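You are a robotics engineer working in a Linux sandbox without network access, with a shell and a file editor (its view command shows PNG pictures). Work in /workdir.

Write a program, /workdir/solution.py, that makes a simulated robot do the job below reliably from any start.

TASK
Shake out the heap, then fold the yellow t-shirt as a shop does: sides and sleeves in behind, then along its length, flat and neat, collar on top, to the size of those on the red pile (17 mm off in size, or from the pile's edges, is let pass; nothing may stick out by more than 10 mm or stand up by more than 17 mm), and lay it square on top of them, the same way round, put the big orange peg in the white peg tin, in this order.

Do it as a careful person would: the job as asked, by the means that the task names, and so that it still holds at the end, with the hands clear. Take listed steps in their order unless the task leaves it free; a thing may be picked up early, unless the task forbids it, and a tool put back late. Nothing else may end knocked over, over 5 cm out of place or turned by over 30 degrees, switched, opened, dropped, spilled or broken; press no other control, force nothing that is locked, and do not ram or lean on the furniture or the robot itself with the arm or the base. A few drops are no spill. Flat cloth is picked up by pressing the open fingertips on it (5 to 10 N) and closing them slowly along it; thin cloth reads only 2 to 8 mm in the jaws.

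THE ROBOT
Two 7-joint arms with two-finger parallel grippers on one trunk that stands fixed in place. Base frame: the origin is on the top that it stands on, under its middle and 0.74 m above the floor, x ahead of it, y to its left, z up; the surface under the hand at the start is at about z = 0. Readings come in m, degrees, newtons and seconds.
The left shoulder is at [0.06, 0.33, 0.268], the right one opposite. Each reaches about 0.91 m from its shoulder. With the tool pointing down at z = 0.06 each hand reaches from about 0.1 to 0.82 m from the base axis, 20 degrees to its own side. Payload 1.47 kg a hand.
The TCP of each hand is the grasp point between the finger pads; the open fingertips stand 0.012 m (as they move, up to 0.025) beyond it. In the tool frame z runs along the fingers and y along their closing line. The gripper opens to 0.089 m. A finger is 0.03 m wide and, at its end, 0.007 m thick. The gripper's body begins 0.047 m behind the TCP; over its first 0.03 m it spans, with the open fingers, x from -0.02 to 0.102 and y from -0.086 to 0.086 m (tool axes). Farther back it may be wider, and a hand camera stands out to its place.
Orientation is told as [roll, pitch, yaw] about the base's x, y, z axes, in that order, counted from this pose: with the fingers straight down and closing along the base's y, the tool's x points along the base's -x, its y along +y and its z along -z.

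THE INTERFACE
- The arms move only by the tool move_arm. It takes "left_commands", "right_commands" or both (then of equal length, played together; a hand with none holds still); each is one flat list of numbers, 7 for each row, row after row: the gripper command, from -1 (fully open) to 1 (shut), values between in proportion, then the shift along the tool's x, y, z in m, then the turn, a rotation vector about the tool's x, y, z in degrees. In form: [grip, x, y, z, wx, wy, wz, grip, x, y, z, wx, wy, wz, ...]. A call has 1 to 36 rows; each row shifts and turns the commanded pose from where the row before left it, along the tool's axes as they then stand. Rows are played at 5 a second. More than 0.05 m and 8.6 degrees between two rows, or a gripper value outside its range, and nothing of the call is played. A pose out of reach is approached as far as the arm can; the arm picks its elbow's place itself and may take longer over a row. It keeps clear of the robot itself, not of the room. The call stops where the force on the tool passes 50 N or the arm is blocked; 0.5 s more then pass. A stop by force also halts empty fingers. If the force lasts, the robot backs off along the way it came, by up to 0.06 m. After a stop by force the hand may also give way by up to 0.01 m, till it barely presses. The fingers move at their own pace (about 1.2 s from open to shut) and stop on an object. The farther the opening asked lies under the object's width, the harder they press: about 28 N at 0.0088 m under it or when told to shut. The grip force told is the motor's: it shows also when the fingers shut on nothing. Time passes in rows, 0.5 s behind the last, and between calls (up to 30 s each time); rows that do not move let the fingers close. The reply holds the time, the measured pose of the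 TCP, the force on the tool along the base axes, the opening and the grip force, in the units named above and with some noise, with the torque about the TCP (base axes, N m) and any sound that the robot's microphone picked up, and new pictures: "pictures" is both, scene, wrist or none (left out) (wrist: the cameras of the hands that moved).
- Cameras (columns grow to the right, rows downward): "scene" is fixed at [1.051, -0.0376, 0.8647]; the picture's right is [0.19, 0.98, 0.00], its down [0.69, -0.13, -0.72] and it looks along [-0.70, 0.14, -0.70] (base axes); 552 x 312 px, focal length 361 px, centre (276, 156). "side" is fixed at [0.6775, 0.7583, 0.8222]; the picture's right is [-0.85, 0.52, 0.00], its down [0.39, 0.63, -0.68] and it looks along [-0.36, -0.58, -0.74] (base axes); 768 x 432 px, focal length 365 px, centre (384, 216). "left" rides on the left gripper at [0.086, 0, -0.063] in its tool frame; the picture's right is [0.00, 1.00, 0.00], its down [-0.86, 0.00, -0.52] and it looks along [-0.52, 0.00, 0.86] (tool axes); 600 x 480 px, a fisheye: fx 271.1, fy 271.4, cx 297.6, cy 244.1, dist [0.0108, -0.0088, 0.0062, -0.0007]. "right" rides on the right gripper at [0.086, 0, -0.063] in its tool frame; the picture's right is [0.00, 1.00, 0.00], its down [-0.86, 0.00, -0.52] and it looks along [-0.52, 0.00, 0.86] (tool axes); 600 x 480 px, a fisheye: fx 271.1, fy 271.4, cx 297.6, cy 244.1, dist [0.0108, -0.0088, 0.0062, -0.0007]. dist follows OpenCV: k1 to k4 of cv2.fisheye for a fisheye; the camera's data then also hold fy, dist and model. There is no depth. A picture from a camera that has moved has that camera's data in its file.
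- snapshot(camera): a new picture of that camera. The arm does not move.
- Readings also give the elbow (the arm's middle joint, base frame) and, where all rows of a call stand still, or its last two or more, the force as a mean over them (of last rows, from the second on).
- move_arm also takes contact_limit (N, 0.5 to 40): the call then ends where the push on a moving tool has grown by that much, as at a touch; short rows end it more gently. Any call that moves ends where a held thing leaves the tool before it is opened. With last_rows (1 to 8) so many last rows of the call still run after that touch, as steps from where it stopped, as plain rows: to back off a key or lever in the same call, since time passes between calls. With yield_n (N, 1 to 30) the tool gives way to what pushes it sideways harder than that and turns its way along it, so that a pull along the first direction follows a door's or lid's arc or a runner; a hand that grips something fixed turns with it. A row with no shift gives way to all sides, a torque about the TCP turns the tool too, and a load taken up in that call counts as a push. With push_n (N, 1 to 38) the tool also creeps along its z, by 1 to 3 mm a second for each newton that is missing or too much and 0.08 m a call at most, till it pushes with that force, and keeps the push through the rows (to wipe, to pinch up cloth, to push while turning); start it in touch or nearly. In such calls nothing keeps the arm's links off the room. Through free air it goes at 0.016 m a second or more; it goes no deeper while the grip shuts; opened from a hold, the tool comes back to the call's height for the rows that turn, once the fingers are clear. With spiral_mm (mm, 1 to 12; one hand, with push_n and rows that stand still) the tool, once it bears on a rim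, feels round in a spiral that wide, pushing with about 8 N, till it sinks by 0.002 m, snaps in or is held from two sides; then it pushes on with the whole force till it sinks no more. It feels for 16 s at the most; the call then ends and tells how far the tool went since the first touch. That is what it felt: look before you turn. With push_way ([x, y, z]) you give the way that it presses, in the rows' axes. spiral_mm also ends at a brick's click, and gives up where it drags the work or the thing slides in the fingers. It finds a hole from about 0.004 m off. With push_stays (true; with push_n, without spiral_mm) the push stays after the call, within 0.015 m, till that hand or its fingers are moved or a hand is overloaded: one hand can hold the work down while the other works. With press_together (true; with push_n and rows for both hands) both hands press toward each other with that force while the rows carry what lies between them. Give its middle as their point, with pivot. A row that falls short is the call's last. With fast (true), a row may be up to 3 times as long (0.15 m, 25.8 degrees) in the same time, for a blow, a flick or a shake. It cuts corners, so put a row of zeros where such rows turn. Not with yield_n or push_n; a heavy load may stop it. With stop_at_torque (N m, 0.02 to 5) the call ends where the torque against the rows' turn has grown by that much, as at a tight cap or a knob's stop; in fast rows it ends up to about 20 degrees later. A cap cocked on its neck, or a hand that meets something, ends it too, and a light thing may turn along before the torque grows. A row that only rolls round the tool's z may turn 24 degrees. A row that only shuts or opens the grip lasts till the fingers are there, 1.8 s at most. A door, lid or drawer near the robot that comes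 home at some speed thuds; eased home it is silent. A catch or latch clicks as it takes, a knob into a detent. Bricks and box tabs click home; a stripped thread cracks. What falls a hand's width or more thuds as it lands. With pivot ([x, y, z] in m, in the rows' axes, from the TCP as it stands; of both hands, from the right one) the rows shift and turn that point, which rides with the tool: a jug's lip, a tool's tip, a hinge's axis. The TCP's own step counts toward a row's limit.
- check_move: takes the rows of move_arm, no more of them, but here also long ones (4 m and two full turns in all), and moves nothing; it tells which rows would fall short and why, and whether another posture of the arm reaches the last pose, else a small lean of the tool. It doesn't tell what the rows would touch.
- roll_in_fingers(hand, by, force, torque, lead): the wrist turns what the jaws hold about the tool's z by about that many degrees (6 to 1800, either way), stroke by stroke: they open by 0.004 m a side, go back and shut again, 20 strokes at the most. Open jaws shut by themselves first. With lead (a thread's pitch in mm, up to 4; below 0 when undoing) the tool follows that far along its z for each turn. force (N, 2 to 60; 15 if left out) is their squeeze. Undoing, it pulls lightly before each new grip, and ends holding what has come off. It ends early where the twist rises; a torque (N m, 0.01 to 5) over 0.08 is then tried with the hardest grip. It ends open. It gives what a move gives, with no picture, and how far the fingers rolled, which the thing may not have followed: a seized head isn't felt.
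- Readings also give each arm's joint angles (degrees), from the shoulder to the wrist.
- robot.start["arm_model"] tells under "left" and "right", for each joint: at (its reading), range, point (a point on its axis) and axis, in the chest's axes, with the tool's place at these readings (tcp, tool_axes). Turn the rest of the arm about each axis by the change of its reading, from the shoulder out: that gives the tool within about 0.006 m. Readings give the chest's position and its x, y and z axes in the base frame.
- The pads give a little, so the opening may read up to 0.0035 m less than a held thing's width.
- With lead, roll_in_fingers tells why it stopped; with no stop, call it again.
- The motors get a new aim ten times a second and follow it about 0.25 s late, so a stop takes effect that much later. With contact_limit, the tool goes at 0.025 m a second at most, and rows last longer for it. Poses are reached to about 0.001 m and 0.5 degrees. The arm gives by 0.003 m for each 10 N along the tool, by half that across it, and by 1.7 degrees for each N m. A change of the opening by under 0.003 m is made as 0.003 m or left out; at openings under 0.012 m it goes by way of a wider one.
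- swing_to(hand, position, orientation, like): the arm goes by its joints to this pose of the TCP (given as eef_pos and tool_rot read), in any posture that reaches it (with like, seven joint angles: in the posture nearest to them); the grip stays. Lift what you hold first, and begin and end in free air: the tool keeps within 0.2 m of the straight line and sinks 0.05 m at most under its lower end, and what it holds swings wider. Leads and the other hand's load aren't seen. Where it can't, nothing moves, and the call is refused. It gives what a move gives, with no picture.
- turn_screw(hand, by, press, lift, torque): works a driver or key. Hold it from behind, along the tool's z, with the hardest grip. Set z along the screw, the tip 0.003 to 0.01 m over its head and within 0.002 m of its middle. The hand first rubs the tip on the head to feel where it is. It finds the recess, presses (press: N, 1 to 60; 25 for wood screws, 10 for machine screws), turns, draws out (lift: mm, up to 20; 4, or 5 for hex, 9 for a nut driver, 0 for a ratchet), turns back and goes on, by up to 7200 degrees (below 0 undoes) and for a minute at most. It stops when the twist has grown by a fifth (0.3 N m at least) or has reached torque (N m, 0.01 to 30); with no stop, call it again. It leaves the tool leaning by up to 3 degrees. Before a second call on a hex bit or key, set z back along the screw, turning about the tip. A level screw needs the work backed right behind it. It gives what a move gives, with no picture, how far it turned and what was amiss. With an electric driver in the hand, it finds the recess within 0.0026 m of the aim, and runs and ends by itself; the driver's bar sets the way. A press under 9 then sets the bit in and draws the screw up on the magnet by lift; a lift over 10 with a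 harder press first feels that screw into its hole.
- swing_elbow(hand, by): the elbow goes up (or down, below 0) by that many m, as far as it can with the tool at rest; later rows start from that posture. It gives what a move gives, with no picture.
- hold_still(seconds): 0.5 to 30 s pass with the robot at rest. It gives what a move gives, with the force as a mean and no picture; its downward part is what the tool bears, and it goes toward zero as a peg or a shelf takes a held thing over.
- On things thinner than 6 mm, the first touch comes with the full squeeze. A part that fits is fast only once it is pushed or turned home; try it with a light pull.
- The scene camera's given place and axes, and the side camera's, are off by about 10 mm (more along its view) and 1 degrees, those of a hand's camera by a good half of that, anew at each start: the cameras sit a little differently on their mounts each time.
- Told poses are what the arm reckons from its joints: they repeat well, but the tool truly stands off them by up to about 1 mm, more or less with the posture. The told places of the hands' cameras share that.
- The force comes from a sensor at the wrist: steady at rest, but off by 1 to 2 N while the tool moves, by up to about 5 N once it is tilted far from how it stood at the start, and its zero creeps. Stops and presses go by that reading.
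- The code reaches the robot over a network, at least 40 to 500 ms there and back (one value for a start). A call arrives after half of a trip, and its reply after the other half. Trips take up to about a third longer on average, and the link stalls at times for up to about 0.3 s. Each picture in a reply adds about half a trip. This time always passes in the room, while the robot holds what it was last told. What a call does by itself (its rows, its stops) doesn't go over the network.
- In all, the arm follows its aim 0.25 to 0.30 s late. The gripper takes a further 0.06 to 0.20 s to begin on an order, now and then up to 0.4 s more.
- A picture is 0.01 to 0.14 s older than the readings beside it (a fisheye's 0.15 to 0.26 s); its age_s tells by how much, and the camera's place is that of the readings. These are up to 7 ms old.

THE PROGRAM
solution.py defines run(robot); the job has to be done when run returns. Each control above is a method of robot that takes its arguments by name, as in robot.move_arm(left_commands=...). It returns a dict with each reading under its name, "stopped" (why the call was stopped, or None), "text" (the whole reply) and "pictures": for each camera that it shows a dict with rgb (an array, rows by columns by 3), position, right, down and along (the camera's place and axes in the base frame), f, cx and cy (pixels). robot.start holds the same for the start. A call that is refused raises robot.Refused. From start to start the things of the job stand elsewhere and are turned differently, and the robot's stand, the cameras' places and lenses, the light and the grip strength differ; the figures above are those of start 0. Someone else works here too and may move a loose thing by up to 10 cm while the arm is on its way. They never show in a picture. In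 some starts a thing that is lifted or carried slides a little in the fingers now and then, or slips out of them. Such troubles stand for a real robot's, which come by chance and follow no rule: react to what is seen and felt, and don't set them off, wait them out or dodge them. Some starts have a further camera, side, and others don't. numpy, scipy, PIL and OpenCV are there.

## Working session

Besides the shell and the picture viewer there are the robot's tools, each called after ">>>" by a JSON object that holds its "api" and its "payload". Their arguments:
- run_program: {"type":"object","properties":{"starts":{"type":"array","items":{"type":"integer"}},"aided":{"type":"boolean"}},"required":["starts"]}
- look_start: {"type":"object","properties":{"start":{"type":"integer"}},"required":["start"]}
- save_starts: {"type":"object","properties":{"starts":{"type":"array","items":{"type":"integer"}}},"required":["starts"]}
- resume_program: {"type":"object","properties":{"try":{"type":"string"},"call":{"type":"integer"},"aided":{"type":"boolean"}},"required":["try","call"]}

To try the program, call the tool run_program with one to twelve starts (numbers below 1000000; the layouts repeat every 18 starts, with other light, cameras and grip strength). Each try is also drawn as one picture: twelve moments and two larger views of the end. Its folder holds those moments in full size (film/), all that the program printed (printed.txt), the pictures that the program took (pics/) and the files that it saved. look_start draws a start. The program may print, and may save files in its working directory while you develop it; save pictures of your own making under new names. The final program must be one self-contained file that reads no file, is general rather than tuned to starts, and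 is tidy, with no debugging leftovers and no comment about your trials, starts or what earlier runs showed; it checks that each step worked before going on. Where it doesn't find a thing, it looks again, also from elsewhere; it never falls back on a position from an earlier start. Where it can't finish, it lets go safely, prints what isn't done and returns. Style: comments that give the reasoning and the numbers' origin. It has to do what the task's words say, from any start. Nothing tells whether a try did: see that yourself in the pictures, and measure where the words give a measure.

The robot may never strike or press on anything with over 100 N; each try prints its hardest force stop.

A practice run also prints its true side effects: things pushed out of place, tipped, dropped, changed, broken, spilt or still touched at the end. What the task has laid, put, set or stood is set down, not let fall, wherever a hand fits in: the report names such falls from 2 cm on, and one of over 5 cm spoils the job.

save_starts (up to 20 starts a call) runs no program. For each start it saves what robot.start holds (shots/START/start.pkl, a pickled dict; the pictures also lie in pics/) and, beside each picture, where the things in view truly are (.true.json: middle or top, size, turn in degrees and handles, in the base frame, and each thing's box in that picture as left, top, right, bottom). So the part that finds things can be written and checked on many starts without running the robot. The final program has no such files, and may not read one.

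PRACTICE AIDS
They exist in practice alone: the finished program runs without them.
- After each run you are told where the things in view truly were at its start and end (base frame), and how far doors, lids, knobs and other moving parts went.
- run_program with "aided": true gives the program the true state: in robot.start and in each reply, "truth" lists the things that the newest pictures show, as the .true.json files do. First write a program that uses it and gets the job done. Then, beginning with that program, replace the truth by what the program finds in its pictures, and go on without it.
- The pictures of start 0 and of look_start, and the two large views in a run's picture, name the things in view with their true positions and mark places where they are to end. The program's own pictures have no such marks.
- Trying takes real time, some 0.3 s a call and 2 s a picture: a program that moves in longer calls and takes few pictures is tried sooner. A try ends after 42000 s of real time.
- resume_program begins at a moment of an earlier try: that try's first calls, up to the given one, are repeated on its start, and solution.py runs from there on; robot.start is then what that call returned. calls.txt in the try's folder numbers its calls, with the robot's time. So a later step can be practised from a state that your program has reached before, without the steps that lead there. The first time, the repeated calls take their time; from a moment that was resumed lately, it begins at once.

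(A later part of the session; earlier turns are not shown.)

>>> {"api": "run_program", "payload": {"starts": [318,319,320,321,322,323,325,327,328,330,331,333], "aided": true}}

```text
start 318: the program ran to its end; ended at 403 s after 161 calls; force stops 1, the hardest at 55 N; side effects: none; picture: runs/028_start318/film.png
truly, at the start (base frame, m): yellow t-shirt middle [0.559, 0.18, 0.032], its own corners (two of the hem, then the upper outer ends) [[0.48, 0.173, 0.001], [0.552, 0.184, 0.001], [0.612, 0.083, 0.001], [0.501, 0.255, 0.001]], the middle of its top edge [0.643, 0.161, 0.005], 21% lying open; big orange peg middle [0.259, -0.538, 0.008], turned -23.0 degrees; white peg tin top [0.297, -0.671, 0.004], turned -124.0 degrees; white peg tin middle [0.297, -0.671, 0.03], turned -34.0 degrees; folded red t-shirt middle [0.301, 0.196, 0.031], turned -77.0 degrees; folded red t-shirt middle [0.293, 0.2, 0.01], turned -79.0 degrees; orange hand towel middle [0.79, -0.148, 0.573], its own corners [[0.786, 0.001, 0.428], [0.772, -0.292, 0.423], [0.793, -0.296, 0.432], [0.798, 0.001, 0.427]], 5% lying open
truly, at the end (base frame, m): yellow t-shirt middle [0.433, -0.288, 0.026], its own corners (two of the hem, then the upper outer ends) [[0.42, -0.177, 0.01], [0.345, -0.219, 0.002], [0.468, -0.277, 0.031], [0.442, -0.26, 0.012]], the middle of its top edge [0.516, -0.241, 0.002], 24% lying open; big orange peg middle [0.259, -0.538, 0.008], turned -23.0 degrees; white peg tin top [0.297, -0.671, 0.004], turned -124.0 degrees; folded red t-shirt middle [0.298, 0.201, 0.031], turned -76.0 degrees; folded red t-shirt middle [0.294, 0.205, 0.01], turned -76.0 degrees; white peg tin middle [0.297, -0.671, 0.03], turned -34.0 degrees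; teal swim shorts middle [0.545, -0.671, 0.031], its own corners (two of the hem, then the upper outer ends) [[0.502, -0.639, 0.001], [0.531, -0.751, 0.001], [0.578, -0.713, 0.004], [0.598, -0.678, 0.001]], the middle of its top edge [0.655, -0.694, 0.02], 24% lying open
side top 0.029
side top 0.039
folded 163x232 out 2 top 0.041
SETBACK fold_and_stack stopped in row 5 (right hand): the force on the tool passed its limit at 55 N (the reading
home top 0.094
real 4761 calls 161

start 319: the program ran to its end; ended at 455 s after 186 calls; force stops 0; side effects: none; picture: runs/028_start319/film.png
truly, at the start (base frame, m): yellow t-shirt middle [0.541, 0.175, 0.032], its own corners (two of the hem, then the upper outer ends) [[0.462, 0.185, 0.001], [0.535, 0.179, 0.001], [0.57, 0.068, 0.001], [0.502, 0.261, 0.001]], the middle of its top edge [0.619, 0.136, 0.005], 21% lying open; big orange peg middle [0.248, -0.556, 0.008], turned 19.0 degrees; white peg tin top [0.295, -0.683, 0.004], turned -70.0 degrees; white peg tin middle [0.295, -0.683, 0.03], turned 20.0 degrees; folded red t-shirt middle [0.29, 0.216, 0.031], turned -102.0 degrees; orange hand towel middle [0.79, -0.147, 0.573], its own corners [[0.786, 0.002, 0.428], [0.772, -0.292, 0.423], [0.793, -0.296, 0.432], [0.798, 0.001, 0.427]], 5% lying open; folded red t-shirt middle [0.286, 0.223, 0.01], turned -104.0 degrees
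truly, at the end (base frame, m): yellow t-shirt middle [0.268, 0.207, 0.052], its own corners (two of the hem, then the upper outer ends) [[0.355, 0.219, 0.049], [0.336, 0.154, 0.051], [0.311, 0.143, 0.058], [0.319, 0.179, 0.056]], the middle of its top edge [0.389, 0.214, 0.043], 30% lying open; big orange peg middle [0.248, -0.556, 0.008], turned 19.0 degrees; white peg tin top [0.295, -0.683, 0.004], turned -70.0 degrees; folded red t-shirt middle [0.291, 0.208, 0.031], turned -95.0 degrees; folded red t-shirt middle [0.288, 0.21, 0.01], turned -96.0 degrees; white peg tin middle [0.295, -0.683, 0.03], turned 20.0 degrees; teal swim shorts middle [0.545, -0.67, 0.031], its own corners (two of the hem, then the upper outer ends) [[0.502, -0.639, 0.001], [0.532, -0.751, 0.001], [0.578, -0.712, 0.004], [0.599, -0.678, 0.001]], the middle of its top edge [0.655, -0.694, 0.02], 24% lying open
side top 0.023
side top 0.032
folded 185x230 out 2 top 0.036
laid 194x240 out 7 edge 23 top 0.077 the shirt is not the size of those on the pile
pat1 196x238 out 6 edge 22 top 0.072 the shirt is not the size of those on the pile
mended 190x239 out 7 edge 21 top 0.076 the shirt does not lie square on the pile
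pat2 193x239 out 6 edge 20 top 0.072 the shirt does not lie square on the pile
home top 0.072
real 5280 calls 186

start 320: the program ran to its end; ended at 433 s after 177 calls; force stops 0; side effects: none; picture: runs/028_start320/film.png
truly, at the start (base frame, m): yellow t-shirt middle [0.526, 0.562, 0.032], its own corners (two of the hem, then the upper outer ends) [[0.447, 0.559, 0.001], [0.52, 0.566, 0.001], [0.574, 0.463, 0.001], [0.473, 0.64, 0.001]], the middle of its top edge [0.61, 0.538, 0.005], 21% lying open; big orange peg middle [0.201, -0.185, 0.008], turned -3.0 degrees; white peg tin top [0.3, -0.32, 0.004], turned -145.0 degrees; folded red t-shirt middle [0.24, 0.601, 0.031], turned -82.0 degrees; folded red t-shirt middle [0.233, 0.606, 0.01], turned -85.0 degrees
truly, at the end (base frame, m): yellow t-shirt middle [0.226, 0.602, 0.053], its own corners (two of the hem, then the upper outer ends) [[0.303, 0.648, 0.053], [0.312, 0.588, 0.051], [0.256, 0.646, 0.063], [0.223, 0.681, 0.049]], the middle of its top edge [0.339, 0.604, 0.043], 28% lying open; big orange peg middle [0.201, -0.185, 0.008], turned -3.0 degrees; white peg tin top [0.3, -0.32, 0.004], turned -145.0 degrees; folded red t-shirt middle [0.236, 0.601, 0.031], turned -81.0 degrees; folded red t-shirt middle [0.232, 0.604, 0.01], turned -81.0 degrees; white peg tin middle [0.3, -0.32, 0.03], turned -55.0 degrees; teal swim shorts middle [0.495, -0.321, 0.031], its own corners (two of the hem, then the upper outer ends) [[0.452, -0.289, 0.001], [0.481, -0.401, 0.001], [0.528, -0.363, 0.004], [0.549, -0.328, 0.001]], the middle of its top edge [0.605, -0.344, 0.02], 24% lying open
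side top 0.029
side top 0.028
folded 187x223 out 3 top 0.042
laid 183x229 out 4 edge 3 top 0.077 
pat1 184x228 out 5 edge 3 top 0.071 
mended 184x228 out 5 edge 3 top 0.071 
pat2 186x228 out 4 edge 5 top 0.07 
home top 0.07
real 4937 calls 177

start 321: the program ran to its end; ended at 367 s after 150 calls; force stops 0; side effects: none; picture: runs/028_start321/film.png
truly, at the start (base frame, m): yellow t-shirt middle [0.616, 0.438, 0.032], its own corners (two of the hem, then the upper outer ends) [[0.537, 0.434, 0.001], [0.609, 0.442, 0.001], [0.665, 0.339, 0.001], [0.561, 0.515, 0.001]], the middle of its top edge [0.7, 0.415, 0.005], 21% lying open; big orange peg middle [0.292, -0.411, 0.008], turned -15.0 degrees; white peg tin top [0.344, -0.507, 0.004], turned -157.0 degrees; folded red t-shirt middle [0.294, 0.375, 0.031], turned -84.0 degrees; folded red t-shirt middle [0.287, 0.38, 0.01], turned -86.0 degrees; white peg tin middle [0.344, -0.507, 0.03], turned -67.0 degrees
truly, at the end (base frame, m): yellow t-shirt middle [0.286, 0.378, 0.054], its own corners (two of the hem, then the upper outer ends) [[0.361, 0.408, 0.051], [0.351, 0.38, 0.052], [0.329, 0.343, 0.054], [0.336, 0.341, 0.067]], the middle of its top edge [0.4, 0.409, 0.043], 27% lying open; big orange peg middle [0.292, -0.411, 0.008], turned -15.0 degrees; white peg tin top [0.344, -0.507, 0.004], turned -157.0 degrees; folded red t-shirt middle [0.294, 0.384, 0.031], turned -80.0 degrees; folded red t-shirt middle [0.287, 0.386, 0.01], turned -82.0 degrees; white peg tin middle [0.344, -0.507, 0.03], turned -67.0 degrees; teal swim shorts middle [0.595, -0.521, 0.031], its own corners (two of the hem, then the upper outer ends) [[0.552, -0.489, 0.001], [0.581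, -0.601, 0.001], [0.628, -0.563, 0.004], [0.648, -0.529, 0.001]], the middle of its top edge [0.705, -0.544, 0.02], 24% lying open
side top 0.024
side top 0.033
folded 165x233 out 1 top 0.041
laid 170x233 out 6 edge 15 top 0.082 the shirt is not the size of those on the pile
pat1 174x234 out 4 edge 14 top 0.075 the shirt is not the size of those on the pile
mended 174x234 out 4 edge 14 top 0.075 the shirt is not the size of those on the pile
pat2 172x233 out 7 edge 12 top 0.074 the shirt is not the size of those on the pile
home top 0.074
real 4781 calls 150

start 322: the program ran to its end; ended at 351 s after 150 calls; force stops 0; side effects: none; picture: runs/028_start322/film.png
truly, at the start (base frame, m): yellow t-shirt middle [0.605, 0.315, 0.032], its own corners (two of the hem, then the upper outer ends) [[0.527, 0.329, 0.001], [0.599, 0.32, 0.001], [0.631, 0.208, 0.001], [0.569, 0.403, 0.001]], the middle of its top edge [0.682, 0.275, 0.005], 21% lying open; big orange peg middle [0.296, -0.533, 0.008], turned -4.0 degrees; white peg tin top [0.433, -0.628, 0.004], turned -176.0 degrees; white peg tin middle [0.433, -0.628, 0.03], turned -86.0 degrees; folded red t-shirt middle [0.317, 0.299, 0.031], turned -89.0 degrees; folded red t-shirt middle [0.311, 0.305, 0.01], turned -91.0 degrees
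truly, at the end (base frame, m): yellow t-shirt middle [0.321, 0.307, 0.054], its own corners (two of the hem, then the upper outer ends) [[0.402, 0.356, 0.046], [0.389, 0.295, 0.049], [0.339, 0.286, 0.053], [0.365, 0.28, 0.061]], the middle of its top edge [0.442, 0.296, 0.043], 27% lying open; big orange peg middle [0.296, -0.533, 0.008], turned -4.0 degrees; white peg tin top [0.433, -0.628, 0.004], turned -176.0 degrees; folded red t-shirt middle [0.335, 0.319, 0.031], turned -88.0 degrees; folded red t-shirt middle [0.328, 0.323, 0.01], turned -88.0 degrees; white peg tin middle [0.433, -0.628, 0.03], turned -86.0 degrees; teal swim shorts middle [0.595, -0.62, 0.031], its own corners (two of the hem, then the upper outer ends) [[0.552, -0.589, 0.001], [0.582, -0.701, 0.001], [0.628, -0.662, 0.004], [0.649, -0.628, 0.001]], the middle of its top edge [0.705, -0.644, 0.02], 24% lying open
side top 0.03
side top 0.038
folded 171x234 out 3 top 0.041
laid 173x231 out 10 edge 14 top 0.084 a part of the shirt sticks out
pat1 175x233 out 9 edge 14 top 0.077 
mended 175x233 out 6 edge 12 top 0.077 
pat2 175x232 out 8 edge 15 top 0.076 
home top 0.076
real 4682 calls 150

start 323: the program ran to its end; ended at 380 s after 156 calls; force stops 0; side effects: none; picture: runs/028_start323/film.png
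truly, at the start (base frame, m): yellow t-shirt middle [0.557, 0.663, 0.032], its own corners (two of the hem, then the upper outer ends) [[0.479, 0.651, 0.001], [0.55, 0.666, 0.001], [0.616, 0.57, 0.001], [0.495, 0.734, 0.001]], the middle of its top edge [0.643, 0.649, 0.005], 20% lying open; big orange peg middle [0.257, -0.135, 0.008], turned -9.0 degrees; white peg tin top [0.315, -0.302, 0.004], turned -172.0 degrees; folded red t-shirt middle [0.289, 0.621, 0.031], turned -61.0 degrees; teal swim shorts middle [0.545, -0.271, 0.031], its own corners (two of the hem, then the upper outer ends) [[0.502, -0.239, 0.001], [0.531, -0.351, 0.001], [0.578, -0.313, 0.004], [0.599, -0.278, 0.001]], the middle of its top edge [0.655, -0.294, 0.02], 24% lying open; folded red t-shirt middle [0.281, 0.623, 0.01], turned -64.0 degrees; white peg tin middle [0.315, -0.302, 0.03], turned -82.0 degrees
truly, at the end (base frame, m): yellow t-shirt middle [0.267, 0.623, 0.054], its own corners (two of the hem, then the upper outer ends) [[0.319, 0.677, 0.046], [0.33, 0.639, 0.049], [0.301, 0.678, 0.061], [0.273, 0.699, 0.053]], the middle of its top edge [0.371, 0.68, 0.043], 28% lying open; big orange peg middle [0.257, -0.135, 0.008], turned -9.0 degrees; white peg tin top [0.315, -0.302, 0.004], turned -172.0 degrees; folded red t-shirt middle [0.282, 0.625, 0.031], turned -60.0 degrees; folded red t-shirt middle [0.269, 0.622, 0.01], turned -60.0 degrees; white peg tin middle [0.315, -0.302, 0.03], turned -82.0 degrees; teal swim shorts middle [0.545, -0.271, 0.031], its own corners (two of the hem, then the upper outer ends) [[0.502, -0.239, 0.001], [0.531, -0.351, 0.001], [0.578, -0.313, 0.004], [0.599, -0.278, 0.001]], the middle of its top edge [0.655, -0.294, 0.02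], 24% lying open
side top 0.022
side top 0.035
folded 178x235 out 10 top 0.041
laid 173x240 out 5 edge 15 top 0.08 the shirt is not the size of those on the pile
pat1 172x242 out 4 edge 14 top 0.073 the shirt is not the size of those on the pile
mended 172x242 out 4 edge 14 top 0.073 the shirt is not the size of those on the pile
pat2 173x242 out 6 edge 14 top 0.072 the shirt is not the size of those on the pile
home top 0.072
real 4849 calls 156

start 325: the program ran to its end; ended at 372 s after 165 calls; force stops 0; side effects: none; picture: runs/028_start325/film.png
truly, at the start (base frame, m): yellow t-shirt middle [0.581, 0.581, 0.032], its own corners (two of the hem, then the upper outer ends) [[0.502, 0.572, 0.001], [0.574, 0.585, 0.001], [0.635, 0.485, 0.001], [0.522, 0.655, 0.001]], the middle of its top edge [0.666, 0.563, 0.005], 20% lying open; big orange peg middle [0.297, -0.254, 0.008], turned -26.0 degrees; white peg tin top [0.372, -0.382, 0.004], turned -163.0 degrees; folded red t-shirt middle [0.329, 0.52, 0.031], turned -66.0 degrees; folded red t-shirt middle [0.321, 0.523, 0.01], turned -68.0 degrees
truly, at the end (base frame, m): yellow t-shirt middle [0.307, 0.523, 0.053], its own corners (two of the hem, then the upper outer ends) [[0.368, 0.581, 0.051], [0.392, 0.535, 0.051], [0.311, 0.591, 0.064], [0.311, 0.559, 0.053]], the middle of its top edge [0.412, 0.567, 0.043], 27% lying open; big orange peg middle [0.297, -0.254, 0.008], turned -26.0 degrees; white peg tin top [0.372, -0.382, 0.004], turned -163.0 degrees; folded red t-shirt middle [0.321, 0.523, 0.031], turned -63.0 degrees; folded red t-shirt middle [0.309, 0.522, 0.01], turned -64.0 degrees; white peg tin middle [0.372, -0.382, 0.03], turned -73.0 degrees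; teal swim shorts middle [0.595, -0.371, 0.031], its own corners (two of the hem, then the upper outer ends) [[0.552, -0.339, 0.001], [0.581, -0.451, 0.001], [0.628, -0.413, 0.004], [0.649, -0.379, 0.001]], the middle of its top edge [0.705, -0.394, 0.02], 24% lying open
side top 0.027
side top 0.041
folded 170x231 out 6 top 0.043
laid 172x228 out 6 edge 12 top 0.08 the shirt is not the size of those on the pile
pat1 172x228 out 7 edge 12 top 0.074 
mended 173x228 out 5 edge 11 top 0.074 
pat2 173x227 out 7 edge 11 top 0.073 
home top 0.073
real 4693 calls 165

start 327: the program ran to its end; ended at 399 s after 165 calls; force stops 0; side effects: none; picture: runs/028_start327/film.png
truly, at the start (base frame, m): yellow t-shirt middle [0.621, 0.594, 0.032], its own corners (two of the hem, then the upper outer ends) [[0.541, 0.592, 0.001], [0.614, 0.598, 0.001], [0.667, 0.494, 0.001], [0.568, 0.673, 0.001]], the middle of its top edge [0.704, 0.568, 0.005], 21% lying open; big orange peg middle [0.297, -0.214, 0.008], turned 7.0 degrees; white peg tin top [0.399, -0.333, 0.004], turned -173.0 degrees; folded red t-shirt middle [0.335, 0.575, 0.031], turned -90.0 degrees; folded red t-shirt middle [0.329, 0.58, 0.01], turned -93.0 degrees; white peg tin middle [0.399, -0.333, 0.03], turned -83.0 degrees
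truly, at the end (base frame, m): yellow t-shirt middle [0.327, 0.594, 0.054], its own corners (two of the hem, then the upper outer ends) [[0.419, 0.632, 0.05], [0.397, 0.588, 0.05], [0.372, 0.65, 0.062], [0.299, 0.649, 0.05]], the middle of its top edge [0.445, 0.595, 0.043], 27% lying open; big orange peg middle [0.237, -0.221, 0.008], turned 8.0 degrees; white peg tin top [0.399, -0.333, 0.004], turned -173.0 degrees; folded red t-shirt middle [0.339, 0.588, 0.031], turned -86.0 degrees; folded red t-shirt middle [0.335, 0.589, 0.01], turned -89.0 degrees; white peg tin middle [0.399, -0.333, 0.03], turned -83.0 degrees; teal swim shorts middle [0.595, -0.321, 0.031], its own corners (two of the hem, then the upper outer ends) [[0.552, -0.289, 0.001], [0.581, -0.401, 0.001], [0.628, -0.363, 0.004], [0.649, -0.329, 0.001]], the middle of its top edge [0.705, -0.344, 0.02], 24% lying open
side top 0.032
side top 0.034
folded 172x235 out 6 top 0.039
laid 167x236 out 4 edge 14 top 0.079 the shirt is not the size of those on the pile
pat1 168x236 out 4 edge 14 top 0.074 the shirt is not the size of those on the pile
mended 168x236 out 4 edge 14 top 0.074 the shirt is not the size of those on the pile
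pat2 168x235 out 4 edge 14 top 0.073 the shirt is not the size of those on the pile
home top 0.072
real 4979 calls 165

start 328: the program ran to its end; ended at 425 s after 186 calls; force stops 0; side effects: none; picture: runs/028_start328/film.png
truly, at the start (base frame, m): yellow t-shirt middle [0.595, 0.464, 0.032], its own corners (two of the hem, then the upper outer ends) [[0.517, 0.479, 0.001], [0.59, 0.469, 0.001], [0.619, 0.356, 0.001], [0.561, 0.552, 0.001]], the middle of its top edge [0.671, 0.422, 0.005], 20% lying open; big orange peg middle [0.309, -0.285, 0.008], turned -2.0 degrees; white peg tin top [0.42, -0.354, 0.004], turned -151.0 degrees; folded red t-shirt middle [0.304, 0.53, 0.031], turned -102.0 degrees; white peg tin middle [0.42, -0.354, 0.03], turned -61.0 degrees; folded red t-shirt middle [0.299, 0.537, 0.01], turned -105.0 degrees
truly, at the end (base frame, m): yellow t-shirt middle [0.287, 0.542, 0.054], its own corners (two of the hem, then the upper outer ends) [[0.382, 0.555, 0.048], [0.367, 0.502, 0.049], [0.328, 0.584, 0.065], [0.269, 0.6, 0.053]], the middle of its top edge [0.406, 0.523, 0.043], 27% lying open; big orange peg middle [0.255, -0.296, 0.008], turned -2.0 degrees; white peg tin top [0.42, -0.354, 0.004], turned -151.0 degrees; folded red t-shirt middle [0.3, 0.535, 0.031], turned -97.0 degrees; folded red t-shirt middle [0.301, 0.538, 0.01], turned -98.0 degrees; white peg tin middle [0.42, -0.354, 0.03], turned -61.0 degrees; teal swim shorts middle [0.595, -0.371, 0.031], its own corners (two of the hem, then the upper outer ends) [[0.552, -0.339, 0.001], [0.581, -0.451, 0.001], [0.628, -0.413, 0.004], [0.649, -0.379, 0.001]], the middle of its top edge [0.705, -0.394, 0.02], 24% lying open
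side top 0.029
side top 0.044
folded 174x230 out 4 top 0.039
laid 175x231 out 4 edge 8 top 0.078 
pat1 173x232 out 6 edge 8 top 0.074 
mended 173x232 out 6 edge 8 top 0.074 
pat2 174x232 out 4 edge 9 top 0.073 
home top 0.073
real 5025 calls 186

start 330: the program ran to its end; ended at 419 s after 167 calls; force stops 0; side effects: none; picture: runs/028_start330/film.png
truly, at the start (base frame, m): yellow t-shirt middle [0.579, 0.568, 0.032], its own corners (two of the hem, then the upper outer ends) [[0.5, 0.558, 0.001], [0.572, 0.571, 0.001], [0.635, 0.473, 0.001], [0.519, 0.641, 0.001]], the middle of its top edge [0.664, 0.551, 0.005], 21% lying open; big orange peg middle [0.312, -0.164, 0.008], turned -1.0 degrees; white peg tin top [0.39, -0.268, 0.004], turned 177.0 degrees; folded red t-shirt middle [0.359, 0.661, 0.031], turned -92.0 degrees; folded red t-shirt middle [0.353, 0.667, 0.01], turned -95.0 degrees; white peg tin middle [0.39, -0.268, 0.03], turned -93.0 degrees; teal swim shorts middle [0.595, -0.271, 0.031], its own corners (two of the hem, then the upper outer ends) [[0.552, -0.239, 0.001], [0.581, -0.351, 0.001], [0.628, -0.313, 0.004], [0.649, -0.279, 0.001]], the middle of its top edge [0.705, -0.294, 0.02], 24% lying open
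truly, at the end (base frame, m): yellow t-shirt middle [0.354, 0.672, 0.054], its own corners (two of the hem, then the upper outer ends) [[0.439, 0.694, 0.047], [0.435, 0.653, 0.054], [0.388, 0.723, 0.064], [0.396, 0.729, 0.051]], the middle of its top edge [0.466, 0.656, 0.043], 27% lying open; big orange peg middle [0.312, -0.164, 0.008], turned -1.0 degrees; white peg tin top [0.39, -0.268, 0.004], turned 177.0 degrees; folded red t-shirt middle [0.365, 0.668, 0.031], turned -90.0 degrees; folded red t-shirt middle [0.358, 0.672, 0.01], turned -90.0 degrees; white peg tin middle [0.39, -0.268, 0.03], turned -93.0 degrees; teal swim shorts middle [0.595, -0.271, 0.031], its own corners (two of the hem, then the upper outer ends) [[0.552, -0.239, 0.001], [0.581, -0.351, 0.001], [0.628, -0.313, 0.004], [0.649, -0.279, 0.001]], the middle of its top edge [0.705, -0.294, 0.02], 24% lying open
side top 0.033
side top 0.042
folded 170x225 out 2 top 0.049
laid 168x236 out 9 edge 15 top 0.078 the shirt is not the size of those on the pile
pat1 170x236 out 8 edge 13 top 0.075 the shirt is not the size of those on the pile
mended 170x237 out 8 edge 13 top 0.075 the shirt is not the size of those on the pile
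pat2 172x236 out 7 edge 12 top 0.073 the shirt is not the size of those on the pile
home top 0.073
real 5090 calls 167

start 331: the program ran to its end; ended at 429 s after 189 calls; force stops 0; side effects: none; picture: runs/028_start331/film.png
truly, at the start (base frame, m): yellow t-shirt middle [0.564, 0.561, 0.032], its own corners (two of the hem, then the upper outer ends) [[0.485, 0.558, 0.001], [0.557, 0.565, 0.001], [0.612, 0.462, 0.001], [0.511, 0.639, 0.001]], the middle of its top edge [0.648, 0.537, 0.005], 21% lying open; big orange peg middle [0.259, -0.231, 0.008], turned 14.0 degrees; white peg tin top [0.331, -0.358, 0.004], turned -178.0 degrees; folded red t-shirt middle [0.291, 0.521, 0.031], turned -82.0 degrees; folded red t-shirt middle [0.284, 0.526, 0.01], turned -85.0 degrees; teal swim shorts middle [0.545, -0.37, 0.031], its own corners (two of the hem, then the upper outer ends) [[0.502, -0.339, 0.001], [0.532, -0.451, 0.001], [0.578, -0.412, 0.004], [0.599, -0.378, 0.001]], the middle of its top edge [0.655, -0.394, 0.02], 24% lying open; white peg tin middle [0.331, -0.358, 0.03], turned -88.0 degrees
truly, at the end (base frame, m): yellow t-shirt middle [0.275, 0.534, 0.054], its own corners (two of the hem, then the upper outer ends) [[0.357, 0.576, 0.053], [0.346, 0.53, 0.057], [0.31, 0.593, 0.059], [0.271, 0.588, 0.05]], the middle of its top edge [0.387, 0.545, 0.043], 26% lying open; big orange peg middle [0.259, -0.231, 0.008], turned 14.0 degrees; white peg tin top [0.331, -0.358, 0.004], turned -178.0 degrees; folded red t-shirt middle [0.285, 0.531, 0.031], turned -80.0 degrees; folded red t-shirt middle [0.282, 0.534, 0.01], turned -81.0 degrees; white peg tin middle [0.331, -0.358, 0.03], turned -88.0 degrees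; teal swim shorts middle [0.545, -0.37, 0.031], its own corners (two of the hem, then the upper outer ends) [[0.502, -0.339, 0.001], [0.532, -0.451, 0.001], [0.578, -0.412, 0.004], [0.599, -0.378, 0.001]], the middle of its top edge [0.655, -0.394, 0.02], 24% lying open
side top 0.028
side top 0.034
folded 170x224 out 2 top 0.04
laid 168x228 out 8 edge 14 top 0.079 the shirt is not the size of those on the pile
pat1 168x231 out 8 edge 15 top 0.073 the shirt is not the size of those on the pile
mended 169x231 out 7 edge 15 top 0.073 the shirt is not the size of those on the pile
pat2 170x230 out 7 edge 15 top 0.074 the shirt is not the size of those on the pile
home top 0.073
real 5068 calls 189

start 333: the program ran to its end; ended at 372 s after 148 calls; force stops 0; side effects: none; picture: runs/028_start333/film.png
truly, at the start (base frame, m): yellow t-shirt middle [0.605, 0.409, 0.032], its own corners (two of the hem, then the upper outer ends) [[0.526, 0.404, 0.001], [0.598, 0.413, 0.001], [0.655, 0.311, 0.001], [0.55, 0.486, 0.001]], the middle of its top edge [0.689, 0.387, 0.005], 21% lying open; big orange peg middle [0.301, -0.406, 0.008], turned -10.0 degrees; white peg tin top [0.366, -0.536, 0.004], turned 156.0 degrees; folded red t-shirt middle [0.294, 0.398, 0.031], turned -77.0 degrees; white peg tin middle [0.366, -0.536, 0.03], turned -114.0 degrees; folded red t-shirt middle [0.287, 0.402, 0.01], turned -80.0 degrees; teal swim shorts middle [0.595, -0.521, 0.031], its own corners (two of the hem, then the upper outer ends) [[0.552, -0.489, 0.001], [0.581, -0.601, 0.001], [0.628, -0.563, 0.004], [0.648, -0.529, 0.001]], the middle of its top edge [0.705, -0.544, 0.02], 24% lying open
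truly, at the end (base frame, m): yellow t-shirt middle [0.486, -0.114, 0.033], its own corners (two of the hem, then the upper outer ends) [[0.472, -0.065, 0.019], [0.44, -0.075, 0.009], [0.436, -0.086, 0.005], [0.446, -0.117, 0.013]], the middle of its top edge [0.52, -0.08, 0.002], 15% lying open; big orange peg middle [0.301, -0.406, 0.008], turned -10.0 degrees; white peg tin top [0.366, -0.536, 0.004], turned 156.0 degrees; folded red t-shirt middle [0.299, 0.398, 0.031], turned -75.0 degrees; folded red t-shirt middle [0.29, 0.4, 0.01], turned -75.0 degrees; white peg tin middle [0.366, -0.536, 0.03], turned -114.0 degrees; teal swim shorts middle [0.595, -0.521, 0.031], its own corners (two of the hem, then the upper outer ends) [[0.552, -0.489, 0.001], [0.581, -0.601, 0.001], [0.628, -0.563, 0.004], [0.648, -0.529, 0.001]], the middle of its top edge [0.705, -0.544, 0.02], 24% lying open
side top 0.03
side top 0.039
folded 160x232 out 3 top 0.042
SETBACK fold_and_stack a hand fell short of its place
home top 0.112
real 5056 calls 148
```

```bash
cd /workdir; ls; ls src exp tools old; wc -l src/*.py job.py; cat tools/build.sh
```

```text
__pycache__
base.py
exp
job.py
old
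pics
runs
shots
solution.py
src
start0
tools
view
vis.py
exp:
dry.py
e005.py
e011.py
e013.py
e014.py
e015.py
e016.py
e017.py
e018.py
e019.py
e020.py
e021.py
e022.py
e023.py
e024.py
e028.py
reach.py
stereo.py

old:
src_014
src_020
src_022
src_023
src_024pre
src_026
src_027

src:
dev.py
p1_motion.py
p2_vision.py
p3_job.py

tools:
bleach.py
bleach2.py
bleach3.py
bleach4.py
build.sh
cal2.py
cal3.py
cal4.py
chk.py
data.py
edges.py
ext.py
fin.py
gap.py
geo.py
hem2.py
hem3.py
hem4.py
hm.py
hs.py
hs2.py
kv.py
layouts.py
m1.py
mock.py
mock2.py
mock3.py
mock4.py
mock5.py
montage.py
pale.py
pale2.py
pale3.py
pk.py
pure.py
pv.py
seq.py
slv.py
slv2.py
slv3.py
slv4.py
sq.py
stage.py
states.py
t1.py
tb.py
tin2.py
tin3.py
tin4.py
tips.py
tv.py
wid.py
    53 src/dev.py
   316 src/p1_motion.py
   471 src/p2_vision.py
   676 src/p3_job.py
  1463 job.py
  2979 total
#!/bin/sh
# build.sh [dev suffix]: job.py from the parts; solution.py = job.py (+ dev suffix)
cd /workdir; cat src/p1_motion.py src/p2_vision.py src/p3_job.py > job.py
if [ -n "$1" ]; then cat job.py src/dev.py $1 > solution.py; fi
```

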